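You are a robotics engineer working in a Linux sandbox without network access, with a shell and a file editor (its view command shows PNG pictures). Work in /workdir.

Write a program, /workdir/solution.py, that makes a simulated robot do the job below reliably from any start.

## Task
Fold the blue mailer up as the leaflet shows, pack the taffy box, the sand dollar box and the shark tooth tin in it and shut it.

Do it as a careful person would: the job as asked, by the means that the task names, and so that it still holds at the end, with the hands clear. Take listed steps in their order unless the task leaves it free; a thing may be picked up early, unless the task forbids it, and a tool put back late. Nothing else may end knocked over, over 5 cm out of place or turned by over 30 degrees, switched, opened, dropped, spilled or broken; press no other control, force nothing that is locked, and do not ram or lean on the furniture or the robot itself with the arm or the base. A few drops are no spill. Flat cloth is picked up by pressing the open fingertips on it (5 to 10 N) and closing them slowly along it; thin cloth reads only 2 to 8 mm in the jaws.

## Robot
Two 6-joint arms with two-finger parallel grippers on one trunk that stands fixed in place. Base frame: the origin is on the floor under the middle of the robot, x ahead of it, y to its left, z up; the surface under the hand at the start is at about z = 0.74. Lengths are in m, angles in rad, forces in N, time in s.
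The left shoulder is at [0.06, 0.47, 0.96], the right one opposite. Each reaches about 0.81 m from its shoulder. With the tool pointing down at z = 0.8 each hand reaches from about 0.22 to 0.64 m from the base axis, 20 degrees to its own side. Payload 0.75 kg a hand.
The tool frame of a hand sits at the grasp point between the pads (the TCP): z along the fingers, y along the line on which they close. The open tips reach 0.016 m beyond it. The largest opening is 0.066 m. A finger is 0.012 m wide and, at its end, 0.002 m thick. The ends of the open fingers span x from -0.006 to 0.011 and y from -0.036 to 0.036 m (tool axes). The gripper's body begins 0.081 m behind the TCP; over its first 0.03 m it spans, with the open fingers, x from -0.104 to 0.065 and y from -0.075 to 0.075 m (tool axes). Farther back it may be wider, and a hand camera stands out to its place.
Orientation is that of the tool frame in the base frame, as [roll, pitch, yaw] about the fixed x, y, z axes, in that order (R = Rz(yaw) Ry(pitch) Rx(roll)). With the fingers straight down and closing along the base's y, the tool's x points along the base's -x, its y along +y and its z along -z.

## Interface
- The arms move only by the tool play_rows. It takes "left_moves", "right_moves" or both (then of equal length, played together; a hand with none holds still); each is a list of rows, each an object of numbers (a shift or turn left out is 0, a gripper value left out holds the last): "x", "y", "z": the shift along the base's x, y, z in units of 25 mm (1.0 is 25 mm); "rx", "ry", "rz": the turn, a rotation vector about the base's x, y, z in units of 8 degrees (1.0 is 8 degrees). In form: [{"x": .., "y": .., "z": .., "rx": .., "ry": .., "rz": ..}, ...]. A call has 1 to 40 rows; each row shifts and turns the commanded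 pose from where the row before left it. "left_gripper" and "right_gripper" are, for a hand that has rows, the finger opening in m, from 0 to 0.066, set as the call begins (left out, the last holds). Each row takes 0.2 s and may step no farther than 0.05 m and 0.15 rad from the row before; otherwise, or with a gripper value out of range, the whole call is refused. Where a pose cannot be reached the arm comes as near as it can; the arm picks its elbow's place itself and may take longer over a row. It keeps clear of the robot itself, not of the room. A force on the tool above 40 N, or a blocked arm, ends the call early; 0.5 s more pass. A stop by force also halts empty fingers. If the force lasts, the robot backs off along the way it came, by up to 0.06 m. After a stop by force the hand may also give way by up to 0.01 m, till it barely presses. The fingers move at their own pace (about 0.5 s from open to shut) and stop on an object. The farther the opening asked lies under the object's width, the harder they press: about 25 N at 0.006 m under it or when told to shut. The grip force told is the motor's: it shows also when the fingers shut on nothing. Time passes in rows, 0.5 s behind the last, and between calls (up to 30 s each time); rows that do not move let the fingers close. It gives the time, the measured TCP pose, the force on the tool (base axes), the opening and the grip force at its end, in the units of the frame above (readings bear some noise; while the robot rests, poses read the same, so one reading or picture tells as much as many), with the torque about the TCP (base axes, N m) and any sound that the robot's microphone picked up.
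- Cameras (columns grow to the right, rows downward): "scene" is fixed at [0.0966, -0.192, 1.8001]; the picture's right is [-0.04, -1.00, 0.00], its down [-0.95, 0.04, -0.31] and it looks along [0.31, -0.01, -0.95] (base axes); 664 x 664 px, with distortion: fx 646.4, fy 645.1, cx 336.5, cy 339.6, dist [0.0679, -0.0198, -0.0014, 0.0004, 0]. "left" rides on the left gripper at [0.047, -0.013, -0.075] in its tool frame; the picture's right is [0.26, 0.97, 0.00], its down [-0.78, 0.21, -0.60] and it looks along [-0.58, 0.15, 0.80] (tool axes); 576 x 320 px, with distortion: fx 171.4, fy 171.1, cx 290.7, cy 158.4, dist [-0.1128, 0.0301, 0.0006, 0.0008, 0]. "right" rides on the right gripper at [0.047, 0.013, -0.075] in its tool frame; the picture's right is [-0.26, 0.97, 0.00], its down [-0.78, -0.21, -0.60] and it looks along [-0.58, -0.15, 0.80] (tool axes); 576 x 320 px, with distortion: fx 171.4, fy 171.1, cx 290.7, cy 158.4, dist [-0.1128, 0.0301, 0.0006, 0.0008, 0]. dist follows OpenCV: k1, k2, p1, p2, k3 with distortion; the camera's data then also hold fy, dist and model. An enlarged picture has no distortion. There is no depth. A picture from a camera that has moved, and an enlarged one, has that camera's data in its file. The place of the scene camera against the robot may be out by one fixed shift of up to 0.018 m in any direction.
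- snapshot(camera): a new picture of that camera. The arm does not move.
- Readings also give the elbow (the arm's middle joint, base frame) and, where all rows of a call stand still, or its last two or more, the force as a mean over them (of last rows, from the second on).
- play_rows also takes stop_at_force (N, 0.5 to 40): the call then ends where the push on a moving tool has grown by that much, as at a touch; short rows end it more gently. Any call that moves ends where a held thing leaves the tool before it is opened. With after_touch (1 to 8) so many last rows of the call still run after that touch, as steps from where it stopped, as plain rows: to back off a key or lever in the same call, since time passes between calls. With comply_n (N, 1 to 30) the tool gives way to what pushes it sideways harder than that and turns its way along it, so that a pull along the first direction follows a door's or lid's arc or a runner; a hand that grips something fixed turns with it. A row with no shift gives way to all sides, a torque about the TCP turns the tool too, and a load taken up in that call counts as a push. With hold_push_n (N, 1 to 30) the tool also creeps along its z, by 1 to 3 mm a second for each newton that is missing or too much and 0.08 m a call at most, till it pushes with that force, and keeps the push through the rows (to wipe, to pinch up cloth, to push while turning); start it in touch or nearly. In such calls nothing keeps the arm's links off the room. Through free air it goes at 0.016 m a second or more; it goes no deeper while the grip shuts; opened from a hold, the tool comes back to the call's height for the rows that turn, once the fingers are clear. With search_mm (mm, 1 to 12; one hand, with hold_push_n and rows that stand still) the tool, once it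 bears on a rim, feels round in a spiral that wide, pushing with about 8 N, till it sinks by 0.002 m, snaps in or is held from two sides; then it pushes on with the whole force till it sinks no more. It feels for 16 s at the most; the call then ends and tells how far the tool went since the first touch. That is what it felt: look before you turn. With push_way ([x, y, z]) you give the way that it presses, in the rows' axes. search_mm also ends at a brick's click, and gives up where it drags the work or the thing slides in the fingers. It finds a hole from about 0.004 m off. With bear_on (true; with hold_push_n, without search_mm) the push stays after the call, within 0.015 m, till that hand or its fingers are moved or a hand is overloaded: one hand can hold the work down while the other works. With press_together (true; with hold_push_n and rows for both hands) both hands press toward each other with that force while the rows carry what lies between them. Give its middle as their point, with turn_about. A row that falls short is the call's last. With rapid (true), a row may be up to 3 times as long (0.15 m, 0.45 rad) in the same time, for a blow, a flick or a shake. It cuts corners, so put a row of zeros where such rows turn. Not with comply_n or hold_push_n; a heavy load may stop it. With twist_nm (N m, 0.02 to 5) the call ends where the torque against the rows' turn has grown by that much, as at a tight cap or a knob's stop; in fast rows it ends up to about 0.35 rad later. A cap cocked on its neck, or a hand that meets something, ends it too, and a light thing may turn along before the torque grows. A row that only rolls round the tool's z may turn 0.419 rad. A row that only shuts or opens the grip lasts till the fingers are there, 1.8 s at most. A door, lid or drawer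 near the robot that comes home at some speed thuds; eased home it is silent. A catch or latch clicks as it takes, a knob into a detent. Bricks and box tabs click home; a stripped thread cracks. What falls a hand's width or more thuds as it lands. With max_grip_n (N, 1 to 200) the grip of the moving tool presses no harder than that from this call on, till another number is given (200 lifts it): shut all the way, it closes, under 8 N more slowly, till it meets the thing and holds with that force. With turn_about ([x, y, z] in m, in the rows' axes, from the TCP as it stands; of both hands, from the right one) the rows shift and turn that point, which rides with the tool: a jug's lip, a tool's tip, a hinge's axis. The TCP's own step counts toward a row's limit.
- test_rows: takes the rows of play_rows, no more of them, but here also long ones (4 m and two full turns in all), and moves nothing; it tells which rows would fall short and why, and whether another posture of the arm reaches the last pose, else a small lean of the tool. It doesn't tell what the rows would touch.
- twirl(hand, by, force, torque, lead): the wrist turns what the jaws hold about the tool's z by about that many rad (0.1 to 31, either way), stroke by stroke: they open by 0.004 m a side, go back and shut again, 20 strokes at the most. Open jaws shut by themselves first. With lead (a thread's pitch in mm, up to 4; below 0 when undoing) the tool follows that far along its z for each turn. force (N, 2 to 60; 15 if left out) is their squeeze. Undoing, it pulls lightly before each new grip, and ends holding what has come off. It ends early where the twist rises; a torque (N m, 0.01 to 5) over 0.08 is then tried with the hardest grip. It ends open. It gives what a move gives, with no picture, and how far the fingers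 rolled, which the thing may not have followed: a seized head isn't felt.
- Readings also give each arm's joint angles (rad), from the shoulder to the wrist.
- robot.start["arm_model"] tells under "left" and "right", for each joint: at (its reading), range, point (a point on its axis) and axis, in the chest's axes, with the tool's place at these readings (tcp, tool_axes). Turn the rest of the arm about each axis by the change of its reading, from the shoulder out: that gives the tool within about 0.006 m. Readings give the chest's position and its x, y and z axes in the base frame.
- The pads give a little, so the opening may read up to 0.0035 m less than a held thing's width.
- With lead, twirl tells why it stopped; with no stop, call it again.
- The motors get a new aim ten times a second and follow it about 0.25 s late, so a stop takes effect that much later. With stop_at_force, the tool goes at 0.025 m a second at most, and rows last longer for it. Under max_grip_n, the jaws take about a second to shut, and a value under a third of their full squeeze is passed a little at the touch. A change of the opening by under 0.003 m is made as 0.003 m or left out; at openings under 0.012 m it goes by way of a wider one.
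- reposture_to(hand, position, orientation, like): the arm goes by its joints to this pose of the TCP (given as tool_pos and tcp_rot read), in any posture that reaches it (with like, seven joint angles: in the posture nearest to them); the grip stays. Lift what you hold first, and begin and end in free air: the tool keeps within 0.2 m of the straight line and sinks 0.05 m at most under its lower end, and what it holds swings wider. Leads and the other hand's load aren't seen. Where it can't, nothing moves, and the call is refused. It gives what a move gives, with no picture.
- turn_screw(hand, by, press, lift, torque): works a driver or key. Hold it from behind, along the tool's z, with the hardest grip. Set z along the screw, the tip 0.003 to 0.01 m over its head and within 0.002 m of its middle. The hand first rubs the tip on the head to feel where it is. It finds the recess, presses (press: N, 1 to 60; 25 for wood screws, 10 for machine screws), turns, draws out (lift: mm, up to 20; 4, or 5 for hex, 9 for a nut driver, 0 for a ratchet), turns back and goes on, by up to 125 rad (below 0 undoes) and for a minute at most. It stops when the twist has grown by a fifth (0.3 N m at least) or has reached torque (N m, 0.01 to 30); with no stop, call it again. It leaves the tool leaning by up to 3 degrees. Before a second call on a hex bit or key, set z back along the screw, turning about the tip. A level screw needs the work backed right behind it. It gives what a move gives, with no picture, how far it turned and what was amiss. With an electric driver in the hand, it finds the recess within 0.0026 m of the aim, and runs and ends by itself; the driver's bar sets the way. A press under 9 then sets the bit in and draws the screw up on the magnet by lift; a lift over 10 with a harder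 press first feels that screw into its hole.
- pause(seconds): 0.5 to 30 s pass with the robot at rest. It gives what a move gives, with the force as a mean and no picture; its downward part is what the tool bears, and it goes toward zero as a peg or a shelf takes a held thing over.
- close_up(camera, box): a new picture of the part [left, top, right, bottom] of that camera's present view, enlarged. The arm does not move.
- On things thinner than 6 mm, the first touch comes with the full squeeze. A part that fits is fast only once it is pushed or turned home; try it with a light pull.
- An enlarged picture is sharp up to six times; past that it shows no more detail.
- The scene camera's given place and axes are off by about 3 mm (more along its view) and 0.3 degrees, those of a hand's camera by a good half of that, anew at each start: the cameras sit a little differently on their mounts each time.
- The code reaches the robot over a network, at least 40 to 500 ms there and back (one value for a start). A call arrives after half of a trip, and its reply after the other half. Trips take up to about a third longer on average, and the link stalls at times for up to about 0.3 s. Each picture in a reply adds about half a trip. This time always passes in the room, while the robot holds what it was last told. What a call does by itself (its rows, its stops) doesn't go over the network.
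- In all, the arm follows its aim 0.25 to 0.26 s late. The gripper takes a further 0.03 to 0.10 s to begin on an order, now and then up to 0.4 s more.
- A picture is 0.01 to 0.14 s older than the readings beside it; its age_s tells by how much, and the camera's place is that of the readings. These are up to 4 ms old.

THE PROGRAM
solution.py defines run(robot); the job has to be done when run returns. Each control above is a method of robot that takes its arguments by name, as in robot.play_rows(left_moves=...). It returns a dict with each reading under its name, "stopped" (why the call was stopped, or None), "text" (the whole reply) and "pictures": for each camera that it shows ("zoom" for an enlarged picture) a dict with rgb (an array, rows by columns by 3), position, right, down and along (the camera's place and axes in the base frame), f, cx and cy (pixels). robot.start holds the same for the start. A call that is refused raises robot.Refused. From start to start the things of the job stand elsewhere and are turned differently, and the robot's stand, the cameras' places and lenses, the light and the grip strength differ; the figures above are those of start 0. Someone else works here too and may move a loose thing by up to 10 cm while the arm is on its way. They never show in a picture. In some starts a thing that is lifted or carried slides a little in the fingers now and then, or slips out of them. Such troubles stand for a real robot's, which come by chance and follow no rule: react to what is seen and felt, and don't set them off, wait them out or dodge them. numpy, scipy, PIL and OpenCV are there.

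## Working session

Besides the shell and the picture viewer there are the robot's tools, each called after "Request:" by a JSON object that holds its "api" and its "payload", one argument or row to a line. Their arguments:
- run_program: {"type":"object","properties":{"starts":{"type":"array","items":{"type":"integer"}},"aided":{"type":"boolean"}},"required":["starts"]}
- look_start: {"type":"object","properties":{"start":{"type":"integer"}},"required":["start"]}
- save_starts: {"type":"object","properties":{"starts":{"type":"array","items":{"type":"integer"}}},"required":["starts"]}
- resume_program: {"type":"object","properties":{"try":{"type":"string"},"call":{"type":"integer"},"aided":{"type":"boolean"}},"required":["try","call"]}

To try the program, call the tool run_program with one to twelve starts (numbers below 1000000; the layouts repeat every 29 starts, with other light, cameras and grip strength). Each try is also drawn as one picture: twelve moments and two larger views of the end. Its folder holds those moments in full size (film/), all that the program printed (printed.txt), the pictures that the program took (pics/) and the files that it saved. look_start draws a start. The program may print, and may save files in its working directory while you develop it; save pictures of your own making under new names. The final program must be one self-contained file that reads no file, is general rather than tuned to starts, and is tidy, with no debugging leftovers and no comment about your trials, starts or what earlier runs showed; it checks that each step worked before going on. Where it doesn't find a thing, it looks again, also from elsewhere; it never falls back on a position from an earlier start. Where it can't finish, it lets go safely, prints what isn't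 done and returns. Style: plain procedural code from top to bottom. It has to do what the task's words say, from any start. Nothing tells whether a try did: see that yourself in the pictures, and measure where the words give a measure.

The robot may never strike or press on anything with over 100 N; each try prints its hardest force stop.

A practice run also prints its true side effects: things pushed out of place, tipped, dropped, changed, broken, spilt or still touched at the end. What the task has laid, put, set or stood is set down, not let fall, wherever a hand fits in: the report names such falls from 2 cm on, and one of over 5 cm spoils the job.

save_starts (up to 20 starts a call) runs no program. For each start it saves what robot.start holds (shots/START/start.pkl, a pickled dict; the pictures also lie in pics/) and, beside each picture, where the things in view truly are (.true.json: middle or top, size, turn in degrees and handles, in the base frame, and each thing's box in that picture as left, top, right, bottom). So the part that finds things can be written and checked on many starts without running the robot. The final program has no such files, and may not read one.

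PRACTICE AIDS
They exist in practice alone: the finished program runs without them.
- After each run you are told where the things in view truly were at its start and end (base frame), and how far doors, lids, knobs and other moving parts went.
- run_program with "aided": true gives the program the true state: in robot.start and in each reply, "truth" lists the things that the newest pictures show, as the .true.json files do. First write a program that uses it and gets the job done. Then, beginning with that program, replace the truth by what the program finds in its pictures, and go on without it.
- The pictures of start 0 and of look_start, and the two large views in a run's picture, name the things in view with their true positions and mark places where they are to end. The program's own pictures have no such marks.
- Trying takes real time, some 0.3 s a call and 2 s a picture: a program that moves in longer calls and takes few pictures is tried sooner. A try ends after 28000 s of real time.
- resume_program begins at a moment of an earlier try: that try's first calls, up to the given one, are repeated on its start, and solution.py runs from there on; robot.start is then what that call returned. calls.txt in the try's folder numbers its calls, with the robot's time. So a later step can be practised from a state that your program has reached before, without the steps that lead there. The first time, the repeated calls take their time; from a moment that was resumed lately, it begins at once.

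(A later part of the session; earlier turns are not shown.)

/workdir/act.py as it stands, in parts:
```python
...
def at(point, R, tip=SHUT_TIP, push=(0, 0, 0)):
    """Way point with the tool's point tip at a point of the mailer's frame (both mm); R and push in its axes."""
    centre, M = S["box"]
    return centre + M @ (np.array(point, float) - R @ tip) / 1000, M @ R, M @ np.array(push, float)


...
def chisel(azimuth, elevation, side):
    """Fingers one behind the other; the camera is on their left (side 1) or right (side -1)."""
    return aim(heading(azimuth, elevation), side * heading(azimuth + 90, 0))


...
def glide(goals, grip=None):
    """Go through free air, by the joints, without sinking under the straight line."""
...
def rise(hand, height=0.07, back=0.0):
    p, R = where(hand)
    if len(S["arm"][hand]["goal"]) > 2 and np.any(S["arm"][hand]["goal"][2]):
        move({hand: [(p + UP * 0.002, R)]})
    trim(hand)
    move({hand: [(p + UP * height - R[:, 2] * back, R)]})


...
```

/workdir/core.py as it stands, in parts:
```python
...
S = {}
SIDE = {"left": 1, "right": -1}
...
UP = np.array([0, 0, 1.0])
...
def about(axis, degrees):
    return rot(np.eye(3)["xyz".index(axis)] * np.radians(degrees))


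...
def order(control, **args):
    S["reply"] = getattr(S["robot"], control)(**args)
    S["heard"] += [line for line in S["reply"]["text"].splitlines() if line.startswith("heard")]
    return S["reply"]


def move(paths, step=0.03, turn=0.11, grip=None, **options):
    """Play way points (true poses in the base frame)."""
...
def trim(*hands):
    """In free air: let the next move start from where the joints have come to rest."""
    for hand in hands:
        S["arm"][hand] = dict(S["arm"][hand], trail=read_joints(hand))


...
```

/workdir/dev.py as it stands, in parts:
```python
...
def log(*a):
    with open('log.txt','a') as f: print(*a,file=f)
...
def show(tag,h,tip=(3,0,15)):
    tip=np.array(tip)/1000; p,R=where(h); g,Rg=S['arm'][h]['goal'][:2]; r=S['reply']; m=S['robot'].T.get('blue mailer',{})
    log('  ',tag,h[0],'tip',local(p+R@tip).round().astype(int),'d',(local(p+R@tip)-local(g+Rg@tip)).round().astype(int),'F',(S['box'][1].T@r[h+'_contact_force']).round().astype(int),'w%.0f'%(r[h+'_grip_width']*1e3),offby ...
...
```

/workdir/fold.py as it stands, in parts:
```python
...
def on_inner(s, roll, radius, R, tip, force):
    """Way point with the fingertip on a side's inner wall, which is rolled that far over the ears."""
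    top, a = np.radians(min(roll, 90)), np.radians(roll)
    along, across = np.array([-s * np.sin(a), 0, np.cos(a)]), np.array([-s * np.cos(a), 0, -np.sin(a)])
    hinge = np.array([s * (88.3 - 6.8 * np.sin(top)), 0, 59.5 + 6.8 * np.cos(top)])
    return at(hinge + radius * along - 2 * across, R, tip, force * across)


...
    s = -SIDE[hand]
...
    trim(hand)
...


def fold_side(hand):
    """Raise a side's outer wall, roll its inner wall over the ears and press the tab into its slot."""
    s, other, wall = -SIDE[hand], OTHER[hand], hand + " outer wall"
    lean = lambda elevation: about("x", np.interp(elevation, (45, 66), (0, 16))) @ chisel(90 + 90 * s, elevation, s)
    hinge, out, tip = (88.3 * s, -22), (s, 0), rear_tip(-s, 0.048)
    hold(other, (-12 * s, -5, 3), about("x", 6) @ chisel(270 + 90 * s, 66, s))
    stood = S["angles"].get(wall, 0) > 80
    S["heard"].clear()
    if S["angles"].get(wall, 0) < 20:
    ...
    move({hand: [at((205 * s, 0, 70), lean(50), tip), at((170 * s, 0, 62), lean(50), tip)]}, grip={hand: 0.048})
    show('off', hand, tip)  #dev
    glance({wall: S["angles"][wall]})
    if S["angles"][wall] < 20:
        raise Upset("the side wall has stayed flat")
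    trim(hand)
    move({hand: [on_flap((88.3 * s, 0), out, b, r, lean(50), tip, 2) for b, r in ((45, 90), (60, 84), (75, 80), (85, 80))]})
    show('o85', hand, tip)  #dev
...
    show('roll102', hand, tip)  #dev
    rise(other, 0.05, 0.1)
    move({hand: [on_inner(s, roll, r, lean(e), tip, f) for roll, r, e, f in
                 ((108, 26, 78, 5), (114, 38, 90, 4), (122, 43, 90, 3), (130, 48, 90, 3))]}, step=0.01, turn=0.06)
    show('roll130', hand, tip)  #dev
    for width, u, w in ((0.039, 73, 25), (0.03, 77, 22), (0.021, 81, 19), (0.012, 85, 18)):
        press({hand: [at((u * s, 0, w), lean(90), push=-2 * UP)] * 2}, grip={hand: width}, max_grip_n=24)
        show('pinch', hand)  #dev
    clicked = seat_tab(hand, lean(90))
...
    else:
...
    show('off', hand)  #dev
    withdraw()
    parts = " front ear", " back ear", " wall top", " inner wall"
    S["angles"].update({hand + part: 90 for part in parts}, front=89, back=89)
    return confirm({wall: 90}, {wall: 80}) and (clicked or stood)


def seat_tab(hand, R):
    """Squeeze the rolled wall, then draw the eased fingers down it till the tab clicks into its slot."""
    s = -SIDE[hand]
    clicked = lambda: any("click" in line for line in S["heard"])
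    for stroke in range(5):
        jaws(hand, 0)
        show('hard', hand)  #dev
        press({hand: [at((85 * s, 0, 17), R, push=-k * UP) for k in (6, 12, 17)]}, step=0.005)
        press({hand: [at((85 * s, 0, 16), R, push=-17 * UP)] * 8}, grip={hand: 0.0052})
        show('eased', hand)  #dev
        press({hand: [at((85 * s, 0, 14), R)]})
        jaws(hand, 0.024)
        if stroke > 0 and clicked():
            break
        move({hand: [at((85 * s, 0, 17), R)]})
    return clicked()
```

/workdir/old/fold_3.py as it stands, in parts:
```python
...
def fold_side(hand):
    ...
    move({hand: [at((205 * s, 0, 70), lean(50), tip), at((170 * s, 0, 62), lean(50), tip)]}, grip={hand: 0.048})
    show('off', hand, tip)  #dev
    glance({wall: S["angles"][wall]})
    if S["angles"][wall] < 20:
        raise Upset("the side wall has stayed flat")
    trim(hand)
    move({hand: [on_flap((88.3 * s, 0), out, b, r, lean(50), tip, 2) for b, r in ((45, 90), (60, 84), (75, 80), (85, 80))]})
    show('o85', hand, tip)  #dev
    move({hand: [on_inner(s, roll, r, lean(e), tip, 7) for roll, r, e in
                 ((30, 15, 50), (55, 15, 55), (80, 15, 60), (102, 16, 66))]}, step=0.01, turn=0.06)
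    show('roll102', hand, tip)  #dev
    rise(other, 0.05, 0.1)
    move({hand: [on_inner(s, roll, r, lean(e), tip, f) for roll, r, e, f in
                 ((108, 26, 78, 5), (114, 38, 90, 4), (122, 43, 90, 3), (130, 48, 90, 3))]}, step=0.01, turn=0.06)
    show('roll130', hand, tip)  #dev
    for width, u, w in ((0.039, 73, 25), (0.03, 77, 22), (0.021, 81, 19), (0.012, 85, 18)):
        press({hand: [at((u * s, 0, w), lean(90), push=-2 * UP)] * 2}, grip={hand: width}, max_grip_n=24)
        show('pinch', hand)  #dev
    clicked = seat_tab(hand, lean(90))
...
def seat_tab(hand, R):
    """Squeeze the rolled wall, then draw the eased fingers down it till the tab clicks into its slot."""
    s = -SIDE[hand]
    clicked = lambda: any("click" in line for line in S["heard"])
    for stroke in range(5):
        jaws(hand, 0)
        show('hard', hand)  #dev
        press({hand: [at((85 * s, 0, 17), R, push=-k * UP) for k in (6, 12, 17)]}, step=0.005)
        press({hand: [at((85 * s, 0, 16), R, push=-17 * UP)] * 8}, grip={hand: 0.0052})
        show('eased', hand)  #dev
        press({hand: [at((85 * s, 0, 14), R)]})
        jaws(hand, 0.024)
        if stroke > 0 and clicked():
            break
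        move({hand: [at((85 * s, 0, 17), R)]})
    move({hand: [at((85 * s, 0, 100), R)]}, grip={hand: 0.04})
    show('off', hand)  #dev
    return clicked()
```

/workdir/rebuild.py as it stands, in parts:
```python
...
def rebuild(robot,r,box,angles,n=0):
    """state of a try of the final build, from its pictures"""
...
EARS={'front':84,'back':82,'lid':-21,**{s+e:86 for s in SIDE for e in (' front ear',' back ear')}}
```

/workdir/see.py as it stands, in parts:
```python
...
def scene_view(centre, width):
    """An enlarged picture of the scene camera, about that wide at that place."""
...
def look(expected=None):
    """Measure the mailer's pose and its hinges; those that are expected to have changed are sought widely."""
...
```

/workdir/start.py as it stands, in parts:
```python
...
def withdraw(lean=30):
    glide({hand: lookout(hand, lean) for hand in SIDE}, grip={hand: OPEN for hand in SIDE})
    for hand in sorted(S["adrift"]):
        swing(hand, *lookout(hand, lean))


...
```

```bash
cd /workdir
cp old/fold_3.py fold.py && python3 - <<'E'
s=open('fold.py').read()
old='''    move({hand: [on_inner(s, roll, r, lean(e), tip, 7) for roll, r, e in
                 ((30, 15, 50), (55, 15, 55), (80, 15, 60), (102, 16, 66))]}, step=0.01, turn=0.06)
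'''
assert old in s
s=s.replace(old,'''    move({hand: [on_inner(s, roll, 15, lean(e), tip, 7) for roll, e in ((30, 50), (55, 55), (70, 58))]}, step=0.01, turn=0.06)
    show('roll70', hand, tip)  #dev
    if S["angles"].get(other + " outer wall", 0) < 80:
        press_ear(other)
        show('rollheld', hand, tip)  #dev
    move({hand: [on_inner(s, 85, 15, lean(61), tip, 7), on_inner(s, 102, 16, lean(66), tip, 7)]}, step=0.01, turn=0.06)
''')
s=s.replace('''def fold_side(hand):''','''def press_ear(hand):
    """Let go of the floor and press the back ear down, so that the other one sinks under its side's wall top."""
    s = -SIDE[hand]
    R = about("x", 8) @ chisel(90 + 80 * s, 36, s)
    rise(hand, 0.05, 0.04)
    glide({hand: at((80 * s, 22, 85), R)})
    move({hand: [at((80 * s, 26, 67), R)]})
    trim(hand)
    move({hand: [at((80 * s, 26, w), R, push=-force * UP) for w, force in ((60, 0), (56, 4), (55, 8))]}, step=0.004)
    show('rollear', hand)  #dev


def fold_side(hand):''')
s=s.replace('''    clicked = seat_tab(hand, lean(90))
''','''    clicked = seat_tab(hand, lean(90))
    if clicked or stood:
        move({hand: [at((85 * s, 0, 100), lean(90))]}, grip={hand: 0.04})
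    else:
        move({hand: [on_inner(s, roll, r, lean(e), tip, 0) for roll, r, e in
                     ((130, 48, 90), (114, 38, 90), (108, 26, 78), (95, 16, 66), (60, 20, 55))]
              + [at((120 * s, 0, 110), lean(55), tip)]}, step=0.01, turn=0.06, grip={hand: 0.048})
    show('off', hand)  #dev
''')
s=s.replace('''    move({hand: [at((85 * s, 0, 100), R)]}, grip={hand: 0.04})
    show('off', hand)  #dev
    return clicked()''','''    return clicked()''')
open('fold.py','w').write(s)
E
cat > e37.py <<'E'
def variant():
    n=int(open('/workdir/var.txt').read()); open('/workdir/var.txt','w').write(str(n+1)); return n
def snap(tag):
    v=scene_view(S['box'][0]+(0,0,.05),.45); cv2.imwrite('z%s.png'%tag,v['rgb'][:,:,::-1])
def run(robot):
    global press_ear
    n=variant(); log('VAR',n); real=press_ear
    press_ear=(lambda h:(real(h),snap('ear'))) if n==0 else (lambda h:None)
    rebuild(robot,'075_start3024',(.386,0,-90),EARS,320)
    withdraw(); look(dict(EARS))
    order('play_rows',left_moves=[{'z':.06}])
    try: log(fold_side('left'))
    except Upset as e: log('UPSET',e)
    snap('end')
E
echo 0 > var.txt; ./B rebuild.py e37.py; python3 - <<'E'
exec(''.join(open('/workdir/'+f).read() for f in 'core.py dev.py see.py find.py act.py start.py items.py'.split()))
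for s in (1,-1): print((about("x", 8) @ chisel(90 + 80 * s, 36, s)).T.round(2))
E
```

```text
[[-0.17 -0.98 -0.14]
 [-0.58 -0.01  0.82]
 [-0.8   0.22 -0.56]]
[[ 0.17 -0.98 -0.14]
 [-0.58  0.01 -0.82]
 [ 0.8   0.22 -0.56]]
```

```bash
cd /workdir && wc -l head.py core.py dev.py see.py find.py act.py start.py items.py fold.py lid.py main.py tail.py && cat B F && cat e37.py && cat var.txt
```

```text
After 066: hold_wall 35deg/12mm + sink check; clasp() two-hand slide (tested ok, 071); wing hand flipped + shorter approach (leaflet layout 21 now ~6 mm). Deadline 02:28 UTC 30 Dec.
final_3 built (clasp, hold_wall 35deg, wing flip); next: unaided 3010-3019
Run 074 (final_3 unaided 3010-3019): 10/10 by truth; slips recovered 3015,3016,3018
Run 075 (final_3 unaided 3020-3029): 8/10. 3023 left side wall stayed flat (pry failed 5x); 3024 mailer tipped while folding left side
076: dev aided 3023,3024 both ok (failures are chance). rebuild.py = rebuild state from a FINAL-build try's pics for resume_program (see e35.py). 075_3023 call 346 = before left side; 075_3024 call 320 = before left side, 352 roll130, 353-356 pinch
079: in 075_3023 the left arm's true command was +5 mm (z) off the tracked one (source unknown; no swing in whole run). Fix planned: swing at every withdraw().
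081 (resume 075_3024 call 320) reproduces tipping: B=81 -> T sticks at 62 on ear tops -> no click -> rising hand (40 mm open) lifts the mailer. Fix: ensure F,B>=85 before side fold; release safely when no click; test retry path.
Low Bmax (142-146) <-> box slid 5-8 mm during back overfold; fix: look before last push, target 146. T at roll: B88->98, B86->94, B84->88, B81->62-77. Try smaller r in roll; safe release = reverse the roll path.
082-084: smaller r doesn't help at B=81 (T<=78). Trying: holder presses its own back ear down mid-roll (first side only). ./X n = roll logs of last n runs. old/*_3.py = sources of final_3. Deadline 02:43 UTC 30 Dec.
    6 head.py
  220 core.py
   83 dev.py
  315 see.py
   87 find.py
  112 act.py
   70 start.py
  212 items.py
  376 fold.py
  147 lid.py
   74 main.py
    7 tail.py
 1709 total
#!/bin/bash
cd /workdir; ./mk core.py dev.py see.py find.py act.py start.py items.py fold.py lid.py main.py tail.py "$@"
#!/usr/bin/env python3
# final build: no dev code
import re,ast,py_compile
src=open('head.py').read()+''.join(open(f).read() for f in 'core.py see.py find.py act.py start.py items.py fold.py lid.py main.py'.split())
src=src.replace('    resume(robot)  #dev','    begin(robot)')
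src='\n'.join(l for l in src.split('\n') if not l.rstrip().endswith('#dev'))
src=re.sub(r'\n{4,}','\n\n\n',src).rstrip()+'\n'
open('solution.py','w').write(src); py_compile.compile('solution.py',doraise=True)
t=ast.parse(src)
defs=[n.name for n in t.body if isinstance(n,(ast.FunctionDef,ast.ClassDef))]+[x.id for n in t.body if isinstance(n,ast.Assign) for tg in n.targets for x in ast.walk(tg) if isinstance(x,ast.Name)]
used=[n.id for n in ast.walk(t) if isinstance(n,ast.Name) and isinstance(n.ctx,ast.Load)]
print('unused',[d for d in defs if d not in used],'dups',[d for d in set(defs) if defs.count(d)>1])
for f in t.body:
    if isinstance(f,ast.FunctionDef):
        st={n.id for n in ast.walk(f) if isinstance(n,ast.Name) and isinstance(n.ctx,ast.Store)}|{a.arg for a in f.args.args}
        ld={n.id for n in ast.walk(f) if isinstance(n,ast.Name) and isinstance(n.ctx,ast.Load)}
        if st-ld-{'_'}: print('unused in',f.name,st-ld-{'_'})
import builtins
allst={n.id for n in ast.walk(t) if isinstance(n,ast.Name) and isinstance(n.ctx,ast.Store)}|{n.arg for n in ast.walk(t) if isinstance(n,ast.arg)}|{n.name for n in ast.walk(t) if isinstance(n,(ast.FunctionDef,ast.ClassDef,ast.ExceptHandler))}|{(a.asname or a.name) for n in ast.walk(t) if isinstance(n,(ast.Import,ast.ImportFrom)) for a in n.names}
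print('undefined',{u for u in used if u not in allst and not hasattr(builtins,u)})
print(src.count('\n'),'lines; long:',[(i+1,len(l)) for i,l in enumerate(src.split('\n')) if len(l)>125])
def variant():
    n=int(open('/workdir/var.txt').read()); open('/workdir/var.txt','w').write(str(n+1)); return n
def snap(tag):
    v=scene_view(S['box'][0]+(0,0,.05),.45); cv2.imwrite('z%s.png'%tag,v['rgb'][:,:,::-1])
def run(robot):
    global press_ear
    n=variant(); log('VAR',n); real=press_ear
    press_ear=(lambda h:(real(h),snap('ear'))) if n==0 else (lambda h:None)
    rebuild(robot,'075_start3024',(.386,0,-90),EARS,320)
    withdraw(); look(dict(EARS))
    order('play_rows',left_moves=[{'z':.06}])
    try: log(fold_side('left'))
    except Upset as e: log('UPSET',e)
    snap('end')
0
```

```bash
cd /workdir && cat fold.py
```

```text
def slide_blank(goal):
    """Press on two flat spots of the blank and slide it toward a pose."""
    centre, M = S["box"]
    spin = rotvec(goal[1] @ M.T)
    spots = [(0, -85, 3), (0, 100, 3), (0, 170, 3)] \
        + [(s * u, v, 3) for s in (-1, 1) for u, v in ((120, 0), (105, -80), (105, 80), (60, 150))]
    flat = lambda v: abs(v) < 50 or S["angles"].get("back" if v > 0 else "front", 0) < 20
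    tracks = np.array([[centre + t * (goal[0] - centre) + rot(t * spin) @ M @ spot / 1000 for t in np.linspace(0, 1, 9)]
                       for spot in spots if flat(spot[1])])
    cramped = np.maximum(0, 0.275 - tracks[..., 0].min(1))
    paths = {}
    for hand, s in SIDE.items():
        handy = (centre + goal[0]) / 2 + (0, 0.13 * s, 0)
        track = tracks[(np.linalg.norm(tracks[:, 4] - handy, axis=1) + 4 * cramped).argmin()]
        choices = [aim(heading(-azimuth * s, elevation), -UP) for azimuth, elevation in grid((70, 85, 100), (65, 73))]
        R = min(choices, key=lambda R: max(strain(hand, p + height * UP, R) for p in track for height in (0.015, 0.075)))
        paths[hand] = [(p - R @ (0.008, 0, 0.015), R, 4 * way / max(np.linalg.norm(way), 0.001) - 8 * UP)
                       for p, way in zip(track, np.gradient(track, axis=0))]
    glide({hand: raised(path[0], 0.06) for hand, path in paths.items()}, grip={hand: 0 for hand in SIDE})
    move({hand: [raised(path[0], 0.008)] for hand, path in paths.items()})
    trim(*SIDE)
    move({hand: [(*path[0][:2], -force * UP) for force in (0, 4, 8)] for hand, path in paths.items()})
    slip = {hand: (where(hand)[0] - path[0][0]) * (1, 1, 0) for hand, path in paths.items()}
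    move({hand: [(p + slip[hand], R, push) for p, R, push in path] for hand, path in paths.items()}, step=0.012)
    S["box"] = goal
    for hand in SIDE: show('slid', hand)  #dev
    for _ in range(3):
        miss = {hand: (path[-1][0] + slip[hand] - where(hand)[0]) * (1, 1, 0) for hand, path in paths.items()}
        if max(map(np.linalg.norm, miss.values())) < 0.004:
            break
        move({hand: [(S["arm"][hand]["goal"][0] + miss[hand], *path[-1][1:])] for hand, path in paths.items()}, step=0.006)
    move({hand: [raised(where(hand), 0.003), raised(where(hand), 0.06)] for hand in SIDE})


def lay_out():
    """Turn the blank so that its front points at one arm and its lid at the other; returns these two."""
    side = 1 if abs(yaw_of(S["box"][1])) > 135 else -1
    goal = np.array([0.39, 0.04 * side, TABLE]), about("z", 90 + 90 * side)
    slack = 1.6 if S["angles"] else 1
    for _ in range(8):
        turn = yaw_of(goal[1] @ S["box"][1].T)
        log('  to turn %.0f' % turn, ((goal[0] - S['box'][0]) * 1e3).round())  #dev
        if abs(turn) < 5 * slack and np.linalg.norm(S["box"][0] - goal[0]) < 0.013 * slack:
            return ("left", "right")[::side]
        if abs(turn) > 50:
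            slide_blank((np.array([0.36, 0.03, TABLE]), about("z", 50 * np.sign(turn)) @ S["box"][1]))
        else:
            slide_blank((goal[0], about("z", np.clip(0.2 * turn, -5, 5)) @ goal[1]))
        look()
    raise Upset("the blank doesn't slide")


def pry(hand, hinge, out, radius, side, force, lift, degrees, bow=0):
    """Raise a flat flap by the friction of a fingertip on its edge, till its crease keeps some of the bend."""
    o = np.array([*out, 0.0])
    R, tip = chisel(np.degrees(np.arctan2(-o[1], -o[0])), 80, side), rear_tip(side, OPEN)
    edge = np.array([*hinge, 0]) + radius * o
    glide({hand: at(edge + 6 * o + 50 * UP, R, tip)}, grip={hand: OPEN})
    glance()
    move({hand: [at(edge + 6 * o + 7 * UP, R, tip)]})
    trim(hand)
    move({hand: [at(edge + 5 * o, R, tip, -k * UP) for k in (1, 4, 1.5)]
          + [at(edge, R, tip, -2 * UP - 7 * k * o) for k in (0.3, 0.7, 1)]}, step=0.004)
    show('edge', hand, tip)  #dev
    move({hand: [on_flap(hinge, out, degrees * t, radius - bow * t * t, R, tip, min(1, 0.3 + 2 * t) * lift,
                         min(force, 8 + 16 * t)) for t in (0, 0.12, 0.25, 0.4, 0.55, 0.7, 0.85, 1)]}, step=0.012)
    show('pried', hand, tip)  #dev
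    wait(1.5)
    top = tip_at(hand, tip)
    move({hand: [at(top, R, tip), at(top + 15 * o, R, tip), at(edge + 14 * o + 25 * UP, R, tip)]})
    show('let go', hand, tip)  #dev


def slip_under(hand, hinge, out, radius, side, depth):
    """Bring the rear fingertip under the raised edge of a flap."""
    o = np.array([*out, 0.0])
    R, tip = chisel(np.degrees(np.arctan2(-o[1], -o[0])), 45, side), rear_tip(side, 0.036)
    edge = np.array([*hinge, 2.5]) + radius * o
    glide({hand: at(edge + 14 * o + 18 * UP, R, tip)}, grip={hand: 0.036})
    move({hand: [at(edge + 9 * o + 4 * UP, R, tip)]})
    trim(hand)
    move({hand: [at(edge + 5 * o, R, tip), at(edge - 4 * o, R, tip), at(edge - depth * o + UP, R, tip, -2 * o)]},
         step=0.004)
    show('under', hand, tip)  #dev
    return tip


def fold_front():
    """Fold the front wall far over, so that it springs back to upright."""
    front, back = lay_out()
    s = SIDE[front]
    hinge, out = (22 * s, -51.5), (0, -1)
    hold(back, (22 * s, 32, 3), chisel(-90, 50, s))
    if S["angles"].get("front", 0) < 12:
        pry(front, hinge, out, 58, -s, 13, 4.5, 35)
    tip = slip_under(front, hinge, out, 58, -s, 8)
    R = chisel(90, 50, -s)
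    move({front: [on_flap(hinge, out, b, 51, R, tip, 4, np.interp(b, (0, 60, 100, 130), (5, 0, 0, 1.2)),
                          np.interp(b, (0, 50), (5, 1.5))) for b in range(15, 140, 10)]
          + [on_flap(hinge, out, 143, 51, R, tip, 8, 2), on_flap(hinge, out, 146, 51, R, tip, 11, 3)]}, step=0.012)
    show('over', front, tip)  #dev
    wait(9)
    show('held', front, tip)  #dev
    move({front: [on_flap(hinge, out, b, 51, R, tip) for b in (125, 105, 85, 65)]
          + [at((22 * s, -95, 75), R, tip)]}, step=0.02)
    show('back', front, tip)  #dev
    rise(back, 0.1, 0.05)
    rise(front)
    return confirm({"front": 86, "left front ear": -15, "right front ear": -15}, {"front": 81})


def fold_back():
    """Raise the back wall by the lid, then fold it far over; the holding hand leans out of the lid's way."""
    front, back = lay_out()
    s = SIDE[front]
    hinge, out = (0, 51.5), (0, 1)
    lean = lambda elevation: chisel(-90, elevation, s)
    hold(front, (0, -15, 3), chisel(90, 82, -s), 0.09)
    move({front: [at((0, -15, 3), chisel(90, e, -s), push=-15 * UP) for e in (74, 66, 58, 50)]})
    S["angles"]["front"] = 55
    show('leant', front)  #dev
    if S["angles"].get("back", 0) < 18:
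        pry(back, hinge, out, 208.8, s, 9, 1.25, 27, 3)
        tip = slip_under(back, hinge, out, 208.8, s, 12)
        move({back: [on_flap(hinge, out, b, r, lean(e), tip, 1.8, 2) for b, r, e in
                     ((5, 193, 45), (12, 185, 40), (20, 180, 38), (35, 180, 38), (50, 180, 48), (65, 180, 60),
                      (78, 180, 64))]})
        show('up', back, tip)  #dev
        wait(1)
        move({back: [on_flap(hinge, out, b, r, lean(e), tip) for b, r, e in ((60, 185, 55), (46, 195, 46), (44, 235, 44))]})
        show('off', back, tip)  #dev
    glide({back: at((0, 270, 70), lean(28))}, grip={back: 0})
    glance({"back": max(27, S["angles"].get("back", 0)), "lid": S["angles"].get("lid", 9)})
    if S["angles"]["back"] < 18:
        raise Upset("the back wall has stayed flat")
    move({back: [at((0, 170, 50), lean(25))]})
    move({back: [on_flap(hinge, out, b, r, lean(25), force=f) for b, r, f in
                 ((42, 125, 2), (55, 115, 3), (68, 100, 3), (76, 54, 5), (92, 52, 7))]}, step=0.02)
    show('up', back)  #dev
    S["angles"].update(back=70, lid=-15)
    move({back: [on_flap(hinge, out, b, 52, lean(e), force=f, inward=f / 8) for b, e, f in
                 ((105, 27, 7), (118, 30, 10), (130, 35, 12), (141, 40, 13))],
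          front: [at((0, -15, 3), chisel(90, 50, -s), push=-f * UP) for f in (15, 11)]}, step=0.007)
    show('over', back)  #dev
    show('holder', front)  #dev
    wait(2.5)
    press({back: [on_flap(hinge, out, 147, 52, lean(42), force=14, inward=2)]}, step=0.002)
    show('more', back)  #dev
    wait(7)
    show('held', back)  #dev
    move({back: [on_flap(hinge, out, b, 50, lean(27), force=f) for b, f in ((130, 6), (110, 2), (90, 0), (70, 0))]
          + [at((0, 170, 45), lean(25)), at((0, 250, 60), lean(25))]}, step=0.02)
    move({front: [at((0, -15, 3), chisel(90, e, -s), push=-8 * UP) for e in (60, 70, 82)]})
    show('upright', front)  #dev
    rise(front, 0.09)
    withdraw()
    return confirm({"back": 84, "lid": -25, "front": 71, "left back ear": -19, "right back ear": -19}, {"back": 79})


def way_home(bow=0):
    """Poses of the mailer from where it lies to its place of work; while it turns, it bows out that far."""
    centre, M = S["box"]
    turn = askew()
    return [(centre + t * (WORK - centre) + np.sin(np.pi * t) * abs(np.radians(turn)) * bow, about("z", -t * turn) @ M)
            for t in np.linspace(0, 1, 9)]


def askew():
    return yaw_of(about("z", 90) @ S["box"][1])


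def carry(hand):
    """Take the mailer by its front wall and slide it to its place."""
    side, wall = -SIDE[hand], S["angles"]["front"]
    R, point = chisel(90, min(wall, 84), side), arc((-30 * side, -51.5), (0, -1), 38, wall)
    glide({hand: raised(at(point, R), 0.06)}, grip={hand: 0.03})
    glance()
    move({hand: [raised(at(point, R), 0.01)]})
    trim(hand)
    move({hand: [at(point, R)]})
    jaws(hand, 0, 12)
    show('gripped', hand)  #dev
    path = []
    for box in way_home(np.array([-0.016, 0.025, 0])):
        S["box"] = box
        path.append(raised(at(point, R), 0.001))
    move({hand: path + [at(point, R)]}, step=0.02, turn=0.09)
    show('carried', hand)  #dev
    jaws(hand, 0.03)
    move({hand: [raised(at(point, R), 0.1)]})
    glide({hand: lookout(hand)})


def clasp():
    """Take the mailer between the hands by its side walls, which keeps them clear of the lid, and slide it to its place."""
    def pose(hand, u, w, force=0):
        s = -SIDE[hand]
        R = about("z", np.clip(-askew(), -20, 20)) @ about("x", 8) @ chisel(90 + 90 * s, 40, s)
        return at((u * s, 0, w), R, push=(-force * s, 0, 0))

    glide({hand: pose(hand, 135, 100) for hand in SIDE}, grip=dict.fromkeys(SIDE, 0))
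    glance()
    move({hand: [pose(hand, 105, 30)] for hand in SIDE})
    trim(*SIDE)
    move({hand: [pose(hand, 91, 28, force) for force in (0, 3, 6, 8)] for hand in SIDE}, step=0.005)
    for hand in SIDE: show('clasped', hand)  #dev
    paths = {hand: [] for hand in SIDE}
    for box in way_home():
        S["box"] = box
        for hand in SIDE:
            paths[hand].append(pose(hand, 91, 30, 8))
    move(paths, step=0.01, turn=0.05)
    for hand in SIDE: show('steered', hand)  #dev
    move({hand: [pose(hand, 91, 28, 4), pose(hand, 93, 28), pose(hand, 108, 32), pose(hand, 135, 100)] for hand in SIDE})
    withdraw()


def face_robot():
    """Bring the mailer to where each hand has a side of it, with the lid away from the robot."""
    for _ in range(4):
        if abs(askew()) < 6 and np.linalg.norm(S["box"][0] - WORK) < 0.02:
            return True
        withdraw()
        if abs(askew()) < 50 and all(S["angles"].get(side + " wing", 0) > 45 for side in SIDE):
            clasp()
        else:
            carry("right" if askew() > 0 else "left")
        look()
    raise Upset("the mailer doesn't slide")


def on_ear(s, end, wall, degrees, R, force, height=14):
    a = np.radians(degrees)
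    along, across = np.array([s * np.cos(a), 0, np.sin(a)]), np.array([-s * np.sin(a), 0, np.cos(a)])
    Q = about("x", end * wall)
    point = np.array([0, end * 51.5, 1.5]) + Q @ (np.array([s * 84.8, end * height, 0]) + 36 * along - 2.5 * across)
    return at(point, R, push=force * Q @ across)


def fold_ears(hand):
    """Fold the two ears of a side far in; the hands stay at the mailer."""
    s = -SIDE[hand]
    azimuth = 90 + 90 * s
    glide({hand: at((170 * s, 0, 90), chisel(azimuth, 45, s))}, grip={hand: 0})
    hold(OTHER[hand], (35 * s, -3, 3), about("x", 6) @ chisel(azimuth + 180, 62, s))
    glance()
    for end in (-1, 1):
        lean = lambda b: about("x", 14 - 3 * end) @ chisel(azimuth - s * end * np.interp(b, (60, 150), (0, 15)), 46, s)
        move({hand: [at((160 * s, 0, 35), lean(0)), at((160 * s, end * 90, 22), lean(0)),
                     on_ear(s, end, 80, -58, lean(0), 0)]})
        trim(hand)
        move({hand: [on_ear(s, end, 80, b, lean(b), np.interp(b, (-5, 15), (0, 2.5)),
                            np.interp(b, (55, 95, 146), (12, 19, 10)))
                     for b in (-30, -5, 15, 35, 55, 75, 95, 115, 132, 146)]}, step=0.012)
        show('ear', hand)  #dev
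        wait(2)
        move({hand: [on_ear(s, end, 80, b, lean(b), 0, 10) for b in (130, 105, 80, 60)]}, step=0.02)
        show('back', hand)  #dev
    move({hand: [at((160 * s, 20, 70), lean(0))]})
    right_walls(hand)
    rise(OTHER[hand], 0.1)
    withdraw()
    ears = [hand + " front ear", hand + " back ear"]
    return confirm({**dict.fromkeys(ears, 88), "front": 87, "back": 86, "lid": -21}, dict.fromkeys(ears, 65))


def right_walls(hand):
    """Push the front and the back wall upright again, while the other hand holds the mailer."""
    s = -SIDE[hand]
    R = about("x", 15) @ chisel(90 + 90 * s, 44, s)
    move({hand: [at((145 * s, -60, 40), R), at((110 * s, -88, 32), R), at((72 * s, -85, 30), R)]})
    move({hand: [at((72 * s, -66, 30), R), at((72 * s, -58, 30), R, push=(0, 2, 0))]}, step=0.008)
    show('front', hand)  #dev
    P, Q = (about("x", 8) @ chisel(90 + azimuth * s, 35, s) for azimuth in (90, 100))
    move({hand: [at((74 * s, -75, 30), R), at((140 * s, -75, 45), R), at((160 * s, 30, 100), P), at((150 * s, 122, 110), P),
                 at((104 * s, 127, 110), P)]})
    move({hand: [at((104 * s, 95, 110), Q), at((104 * s, 64, 110), Q)]}, step=0.015)
    show('back', hand)  #dev
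    move({hand: [at((104 * s, 105, 110), P), at((165 * s, 105, 110), P), at((180 * s, 20, 90), P)]})
    show('done', hand)  #dev


def on_inner(s, roll, radius, R, tip, force):
    """Way point with the fingertip on a side's inner wall, which is rolled that far over the ears."""
    top, a = np.radians(min(roll, 90)), np.radians(roll)
    along, across = np.array([-s * np.sin(a), 0, np.cos(a)]), np.array([-s * np.cos(a), 0, -np.sin(a)])
    hinge = np.array([s * (88.3 - 6.8 * np.sin(top)), 0, 59.5 + 6.8 * np.cos(top)])
    return at(hinge + radius * along - 2 * across, R, tip, force * across)


def press_ear(hand):
    """Let go of the floor and press the back ear down, so that the other one sinks under its side's wall top."""
    s = -SIDE[hand]
    R = about("x", 8) @ chisel(90 + 80 * s, 36, s)
    rise(hand, 0.05, 0.04)
    glide({hand: at((80 * s, 22, 85), R)})
    move({hand: [at((80 * s, 26, 67), R)]})
    trim(hand)
    move({hand: [at((80 * s, 26, w), R, push=-force * UP) for w, force in ((60, 0), (56, 4), (55, 8))]}, step=0.004)
    show('rollear', hand)  #dev


def fold_side(hand):
    """Raise a side's outer wall, roll its inner wall over the ears and press the tab into its slot."""
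    s, other, wall = -SIDE[hand], OTHER[hand], hand + " outer wall"
    lean = lambda elevation: about("x", np.interp(elevation, (45, 66), (0, 16))) @ chisel(90 + 90 * s, elevation, s)
    hinge, out, tip = (88.3 * s, -22), (s, 0), rear_tip(-s, 0.048)
    hold(other, (-12 * s, -5, 3), about("x", 6) @ chisel(270 + 90 * s, 66, s))
    stood = S["angles"].get(wall, 0) > 80
    S["heard"].clear()
    if S["angles"].get(wall, 0) < 20:
        pry(hand, (146.3 * s, -22), out, 62.5, s, 9, 2.9, 44, 0.5)
        rear = slip_under(hand, hinge, out, 120.5, s, 12)
        move({hand: [on_flap(hinge, out, b, r, lean(e), rear, 2) for b, r, e in
                     ((8, 106, 45), (20, 102, 42), (35, 100, 40), (50, 100, 40), (65, 100, 45), (80, 100, 50),
                      (98, 100, 55))]}, step=0.02)
        show('up', hand, rear)  #dev
        move({hand: [on_flap(hinge, out, b, r, lean(e), rear) for b, r, e in
                     ((80, 106, 50), (60, 108, 45), (45, 112, 42), (38, 140, 42))]})
        S["angles"].update({wall: 39, hand + " inner wall": 15})
    else:
        glide({hand: at((240 * s, 0, 80), lean(50), tip)})
    move({hand: [at((205 * s, 0, 70), lean(50), tip), at((170 * s, 0, 62), lean(50), tip)]}, grip={hand: 0.048})
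    show('off', hand, tip)  #dev
    glance({wall: S["angles"][wall]})
    if S["angles"][wall] < 20:
        raise Upset("the side wall has stayed flat")
    trim(hand)
    move({hand: [on_flap((88.3 * s, 0), out, b, r, lean(50), tip, 2) for b, r in ((45, 90), (60, 84), (75, 80), (85, 80))]})
    show('o85', hand, tip)  #dev
    move({hand: [on_inner(s, roll, 15, lean(e), tip, 7) for roll, e in ((30, 50), (55, 55), (70, 58))]}, step=0.01, turn=0.06)
    show('roll70', hand, tip)  #dev
    if S["angles"].get(other + " outer wall", 0) < 80:
        press_ear(other)
        show('rollheld', hand, tip)  #dev
    move({hand: [on_inner(s, 85, 15, lean(61), tip, 7), on_inner(s, 102, 16, lean(66), tip, 7)]}, step=0.01, turn=0.06)
    show('roll102', hand, tip)  #dev
    rise(other, 0.05, 0.1)
    move({hand: [on_inner(s, roll, r, lean(e), tip, f) for roll, r, e, f in
                 ((108, 26, 78, 5), (114, 38, 90, 4), (122, 43, 90, 3), (130, 48, 90, 3))]}, step=0.01, turn=0.06)
    show('roll130', hand, tip)  #dev
    for width, u, w in ((0.039, 73, 25), (0.03, 77, 22), (0.021, 81, 19), (0.012, 85, 18)):
        press({hand: [at((u * s, 0, w), lean(90), push=-2 * UP)] * 2}, grip={hand: width}, max_grip_n=24)
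        show('pinch', hand)  #dev
    clicked = seat_tab(hand, lean(90))
    if clicked or stood:
        move({hand: [at((85 * s, 0, 100), lean(90))]}, grip={hand: 0.04})
    else:
        move({hand: [on_inner(s, roll, r, lean(e), tip, 0) for roll, r, e in
                     ((130, 48, 90), (114, 38, 90), (108, 26, 78), (95, 16, 66), (60, 20, 55))]
              + [at((120 * s, 0, 110), lean(55), tip)]}, step=0.01, turn=0.06, grip={hand: 0.048})
    show('off', hand)  #dev
    withdraw()
    parts = " front ear", " back ear", " wall top", " inner wall"
    S["angles"].update({hand + part: 90 for part in parts}, front=89, back=89)
    return confirm({wall: 90}, {wall: 80}) and (clicked or stood)


def seat_tab(hand, R):
    """Squeeze the rolled wall, then draw the eased fingers down it till the tab clicks into its slot."""
    s = -SIDE[hand]
    clicked = lambda: any("click" in line for line in S["heard"])
    for stroke in range(5):
        jaws(hand, 0)
        show('hard', hand)  #dev
        press({hand: [at((85 * s, 0, 17), R, push=-k * UP) for k in (6, 12, 17)]}, step=0.005)
        press({hand: [at((85 * s, 0, 16), R, push=-17 * UP)] * 8}, grip={hand: 0.0052})
        show('eased', hand)  #dev
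        press({hand: [at((85 * s, 0, 14), R)]})
        jaws(hand, 0.024)
        if stroke > 0 and clicked():
            break
        move({hand: [at((85 * s, 0, 17), R)]})
    return clicked()
```

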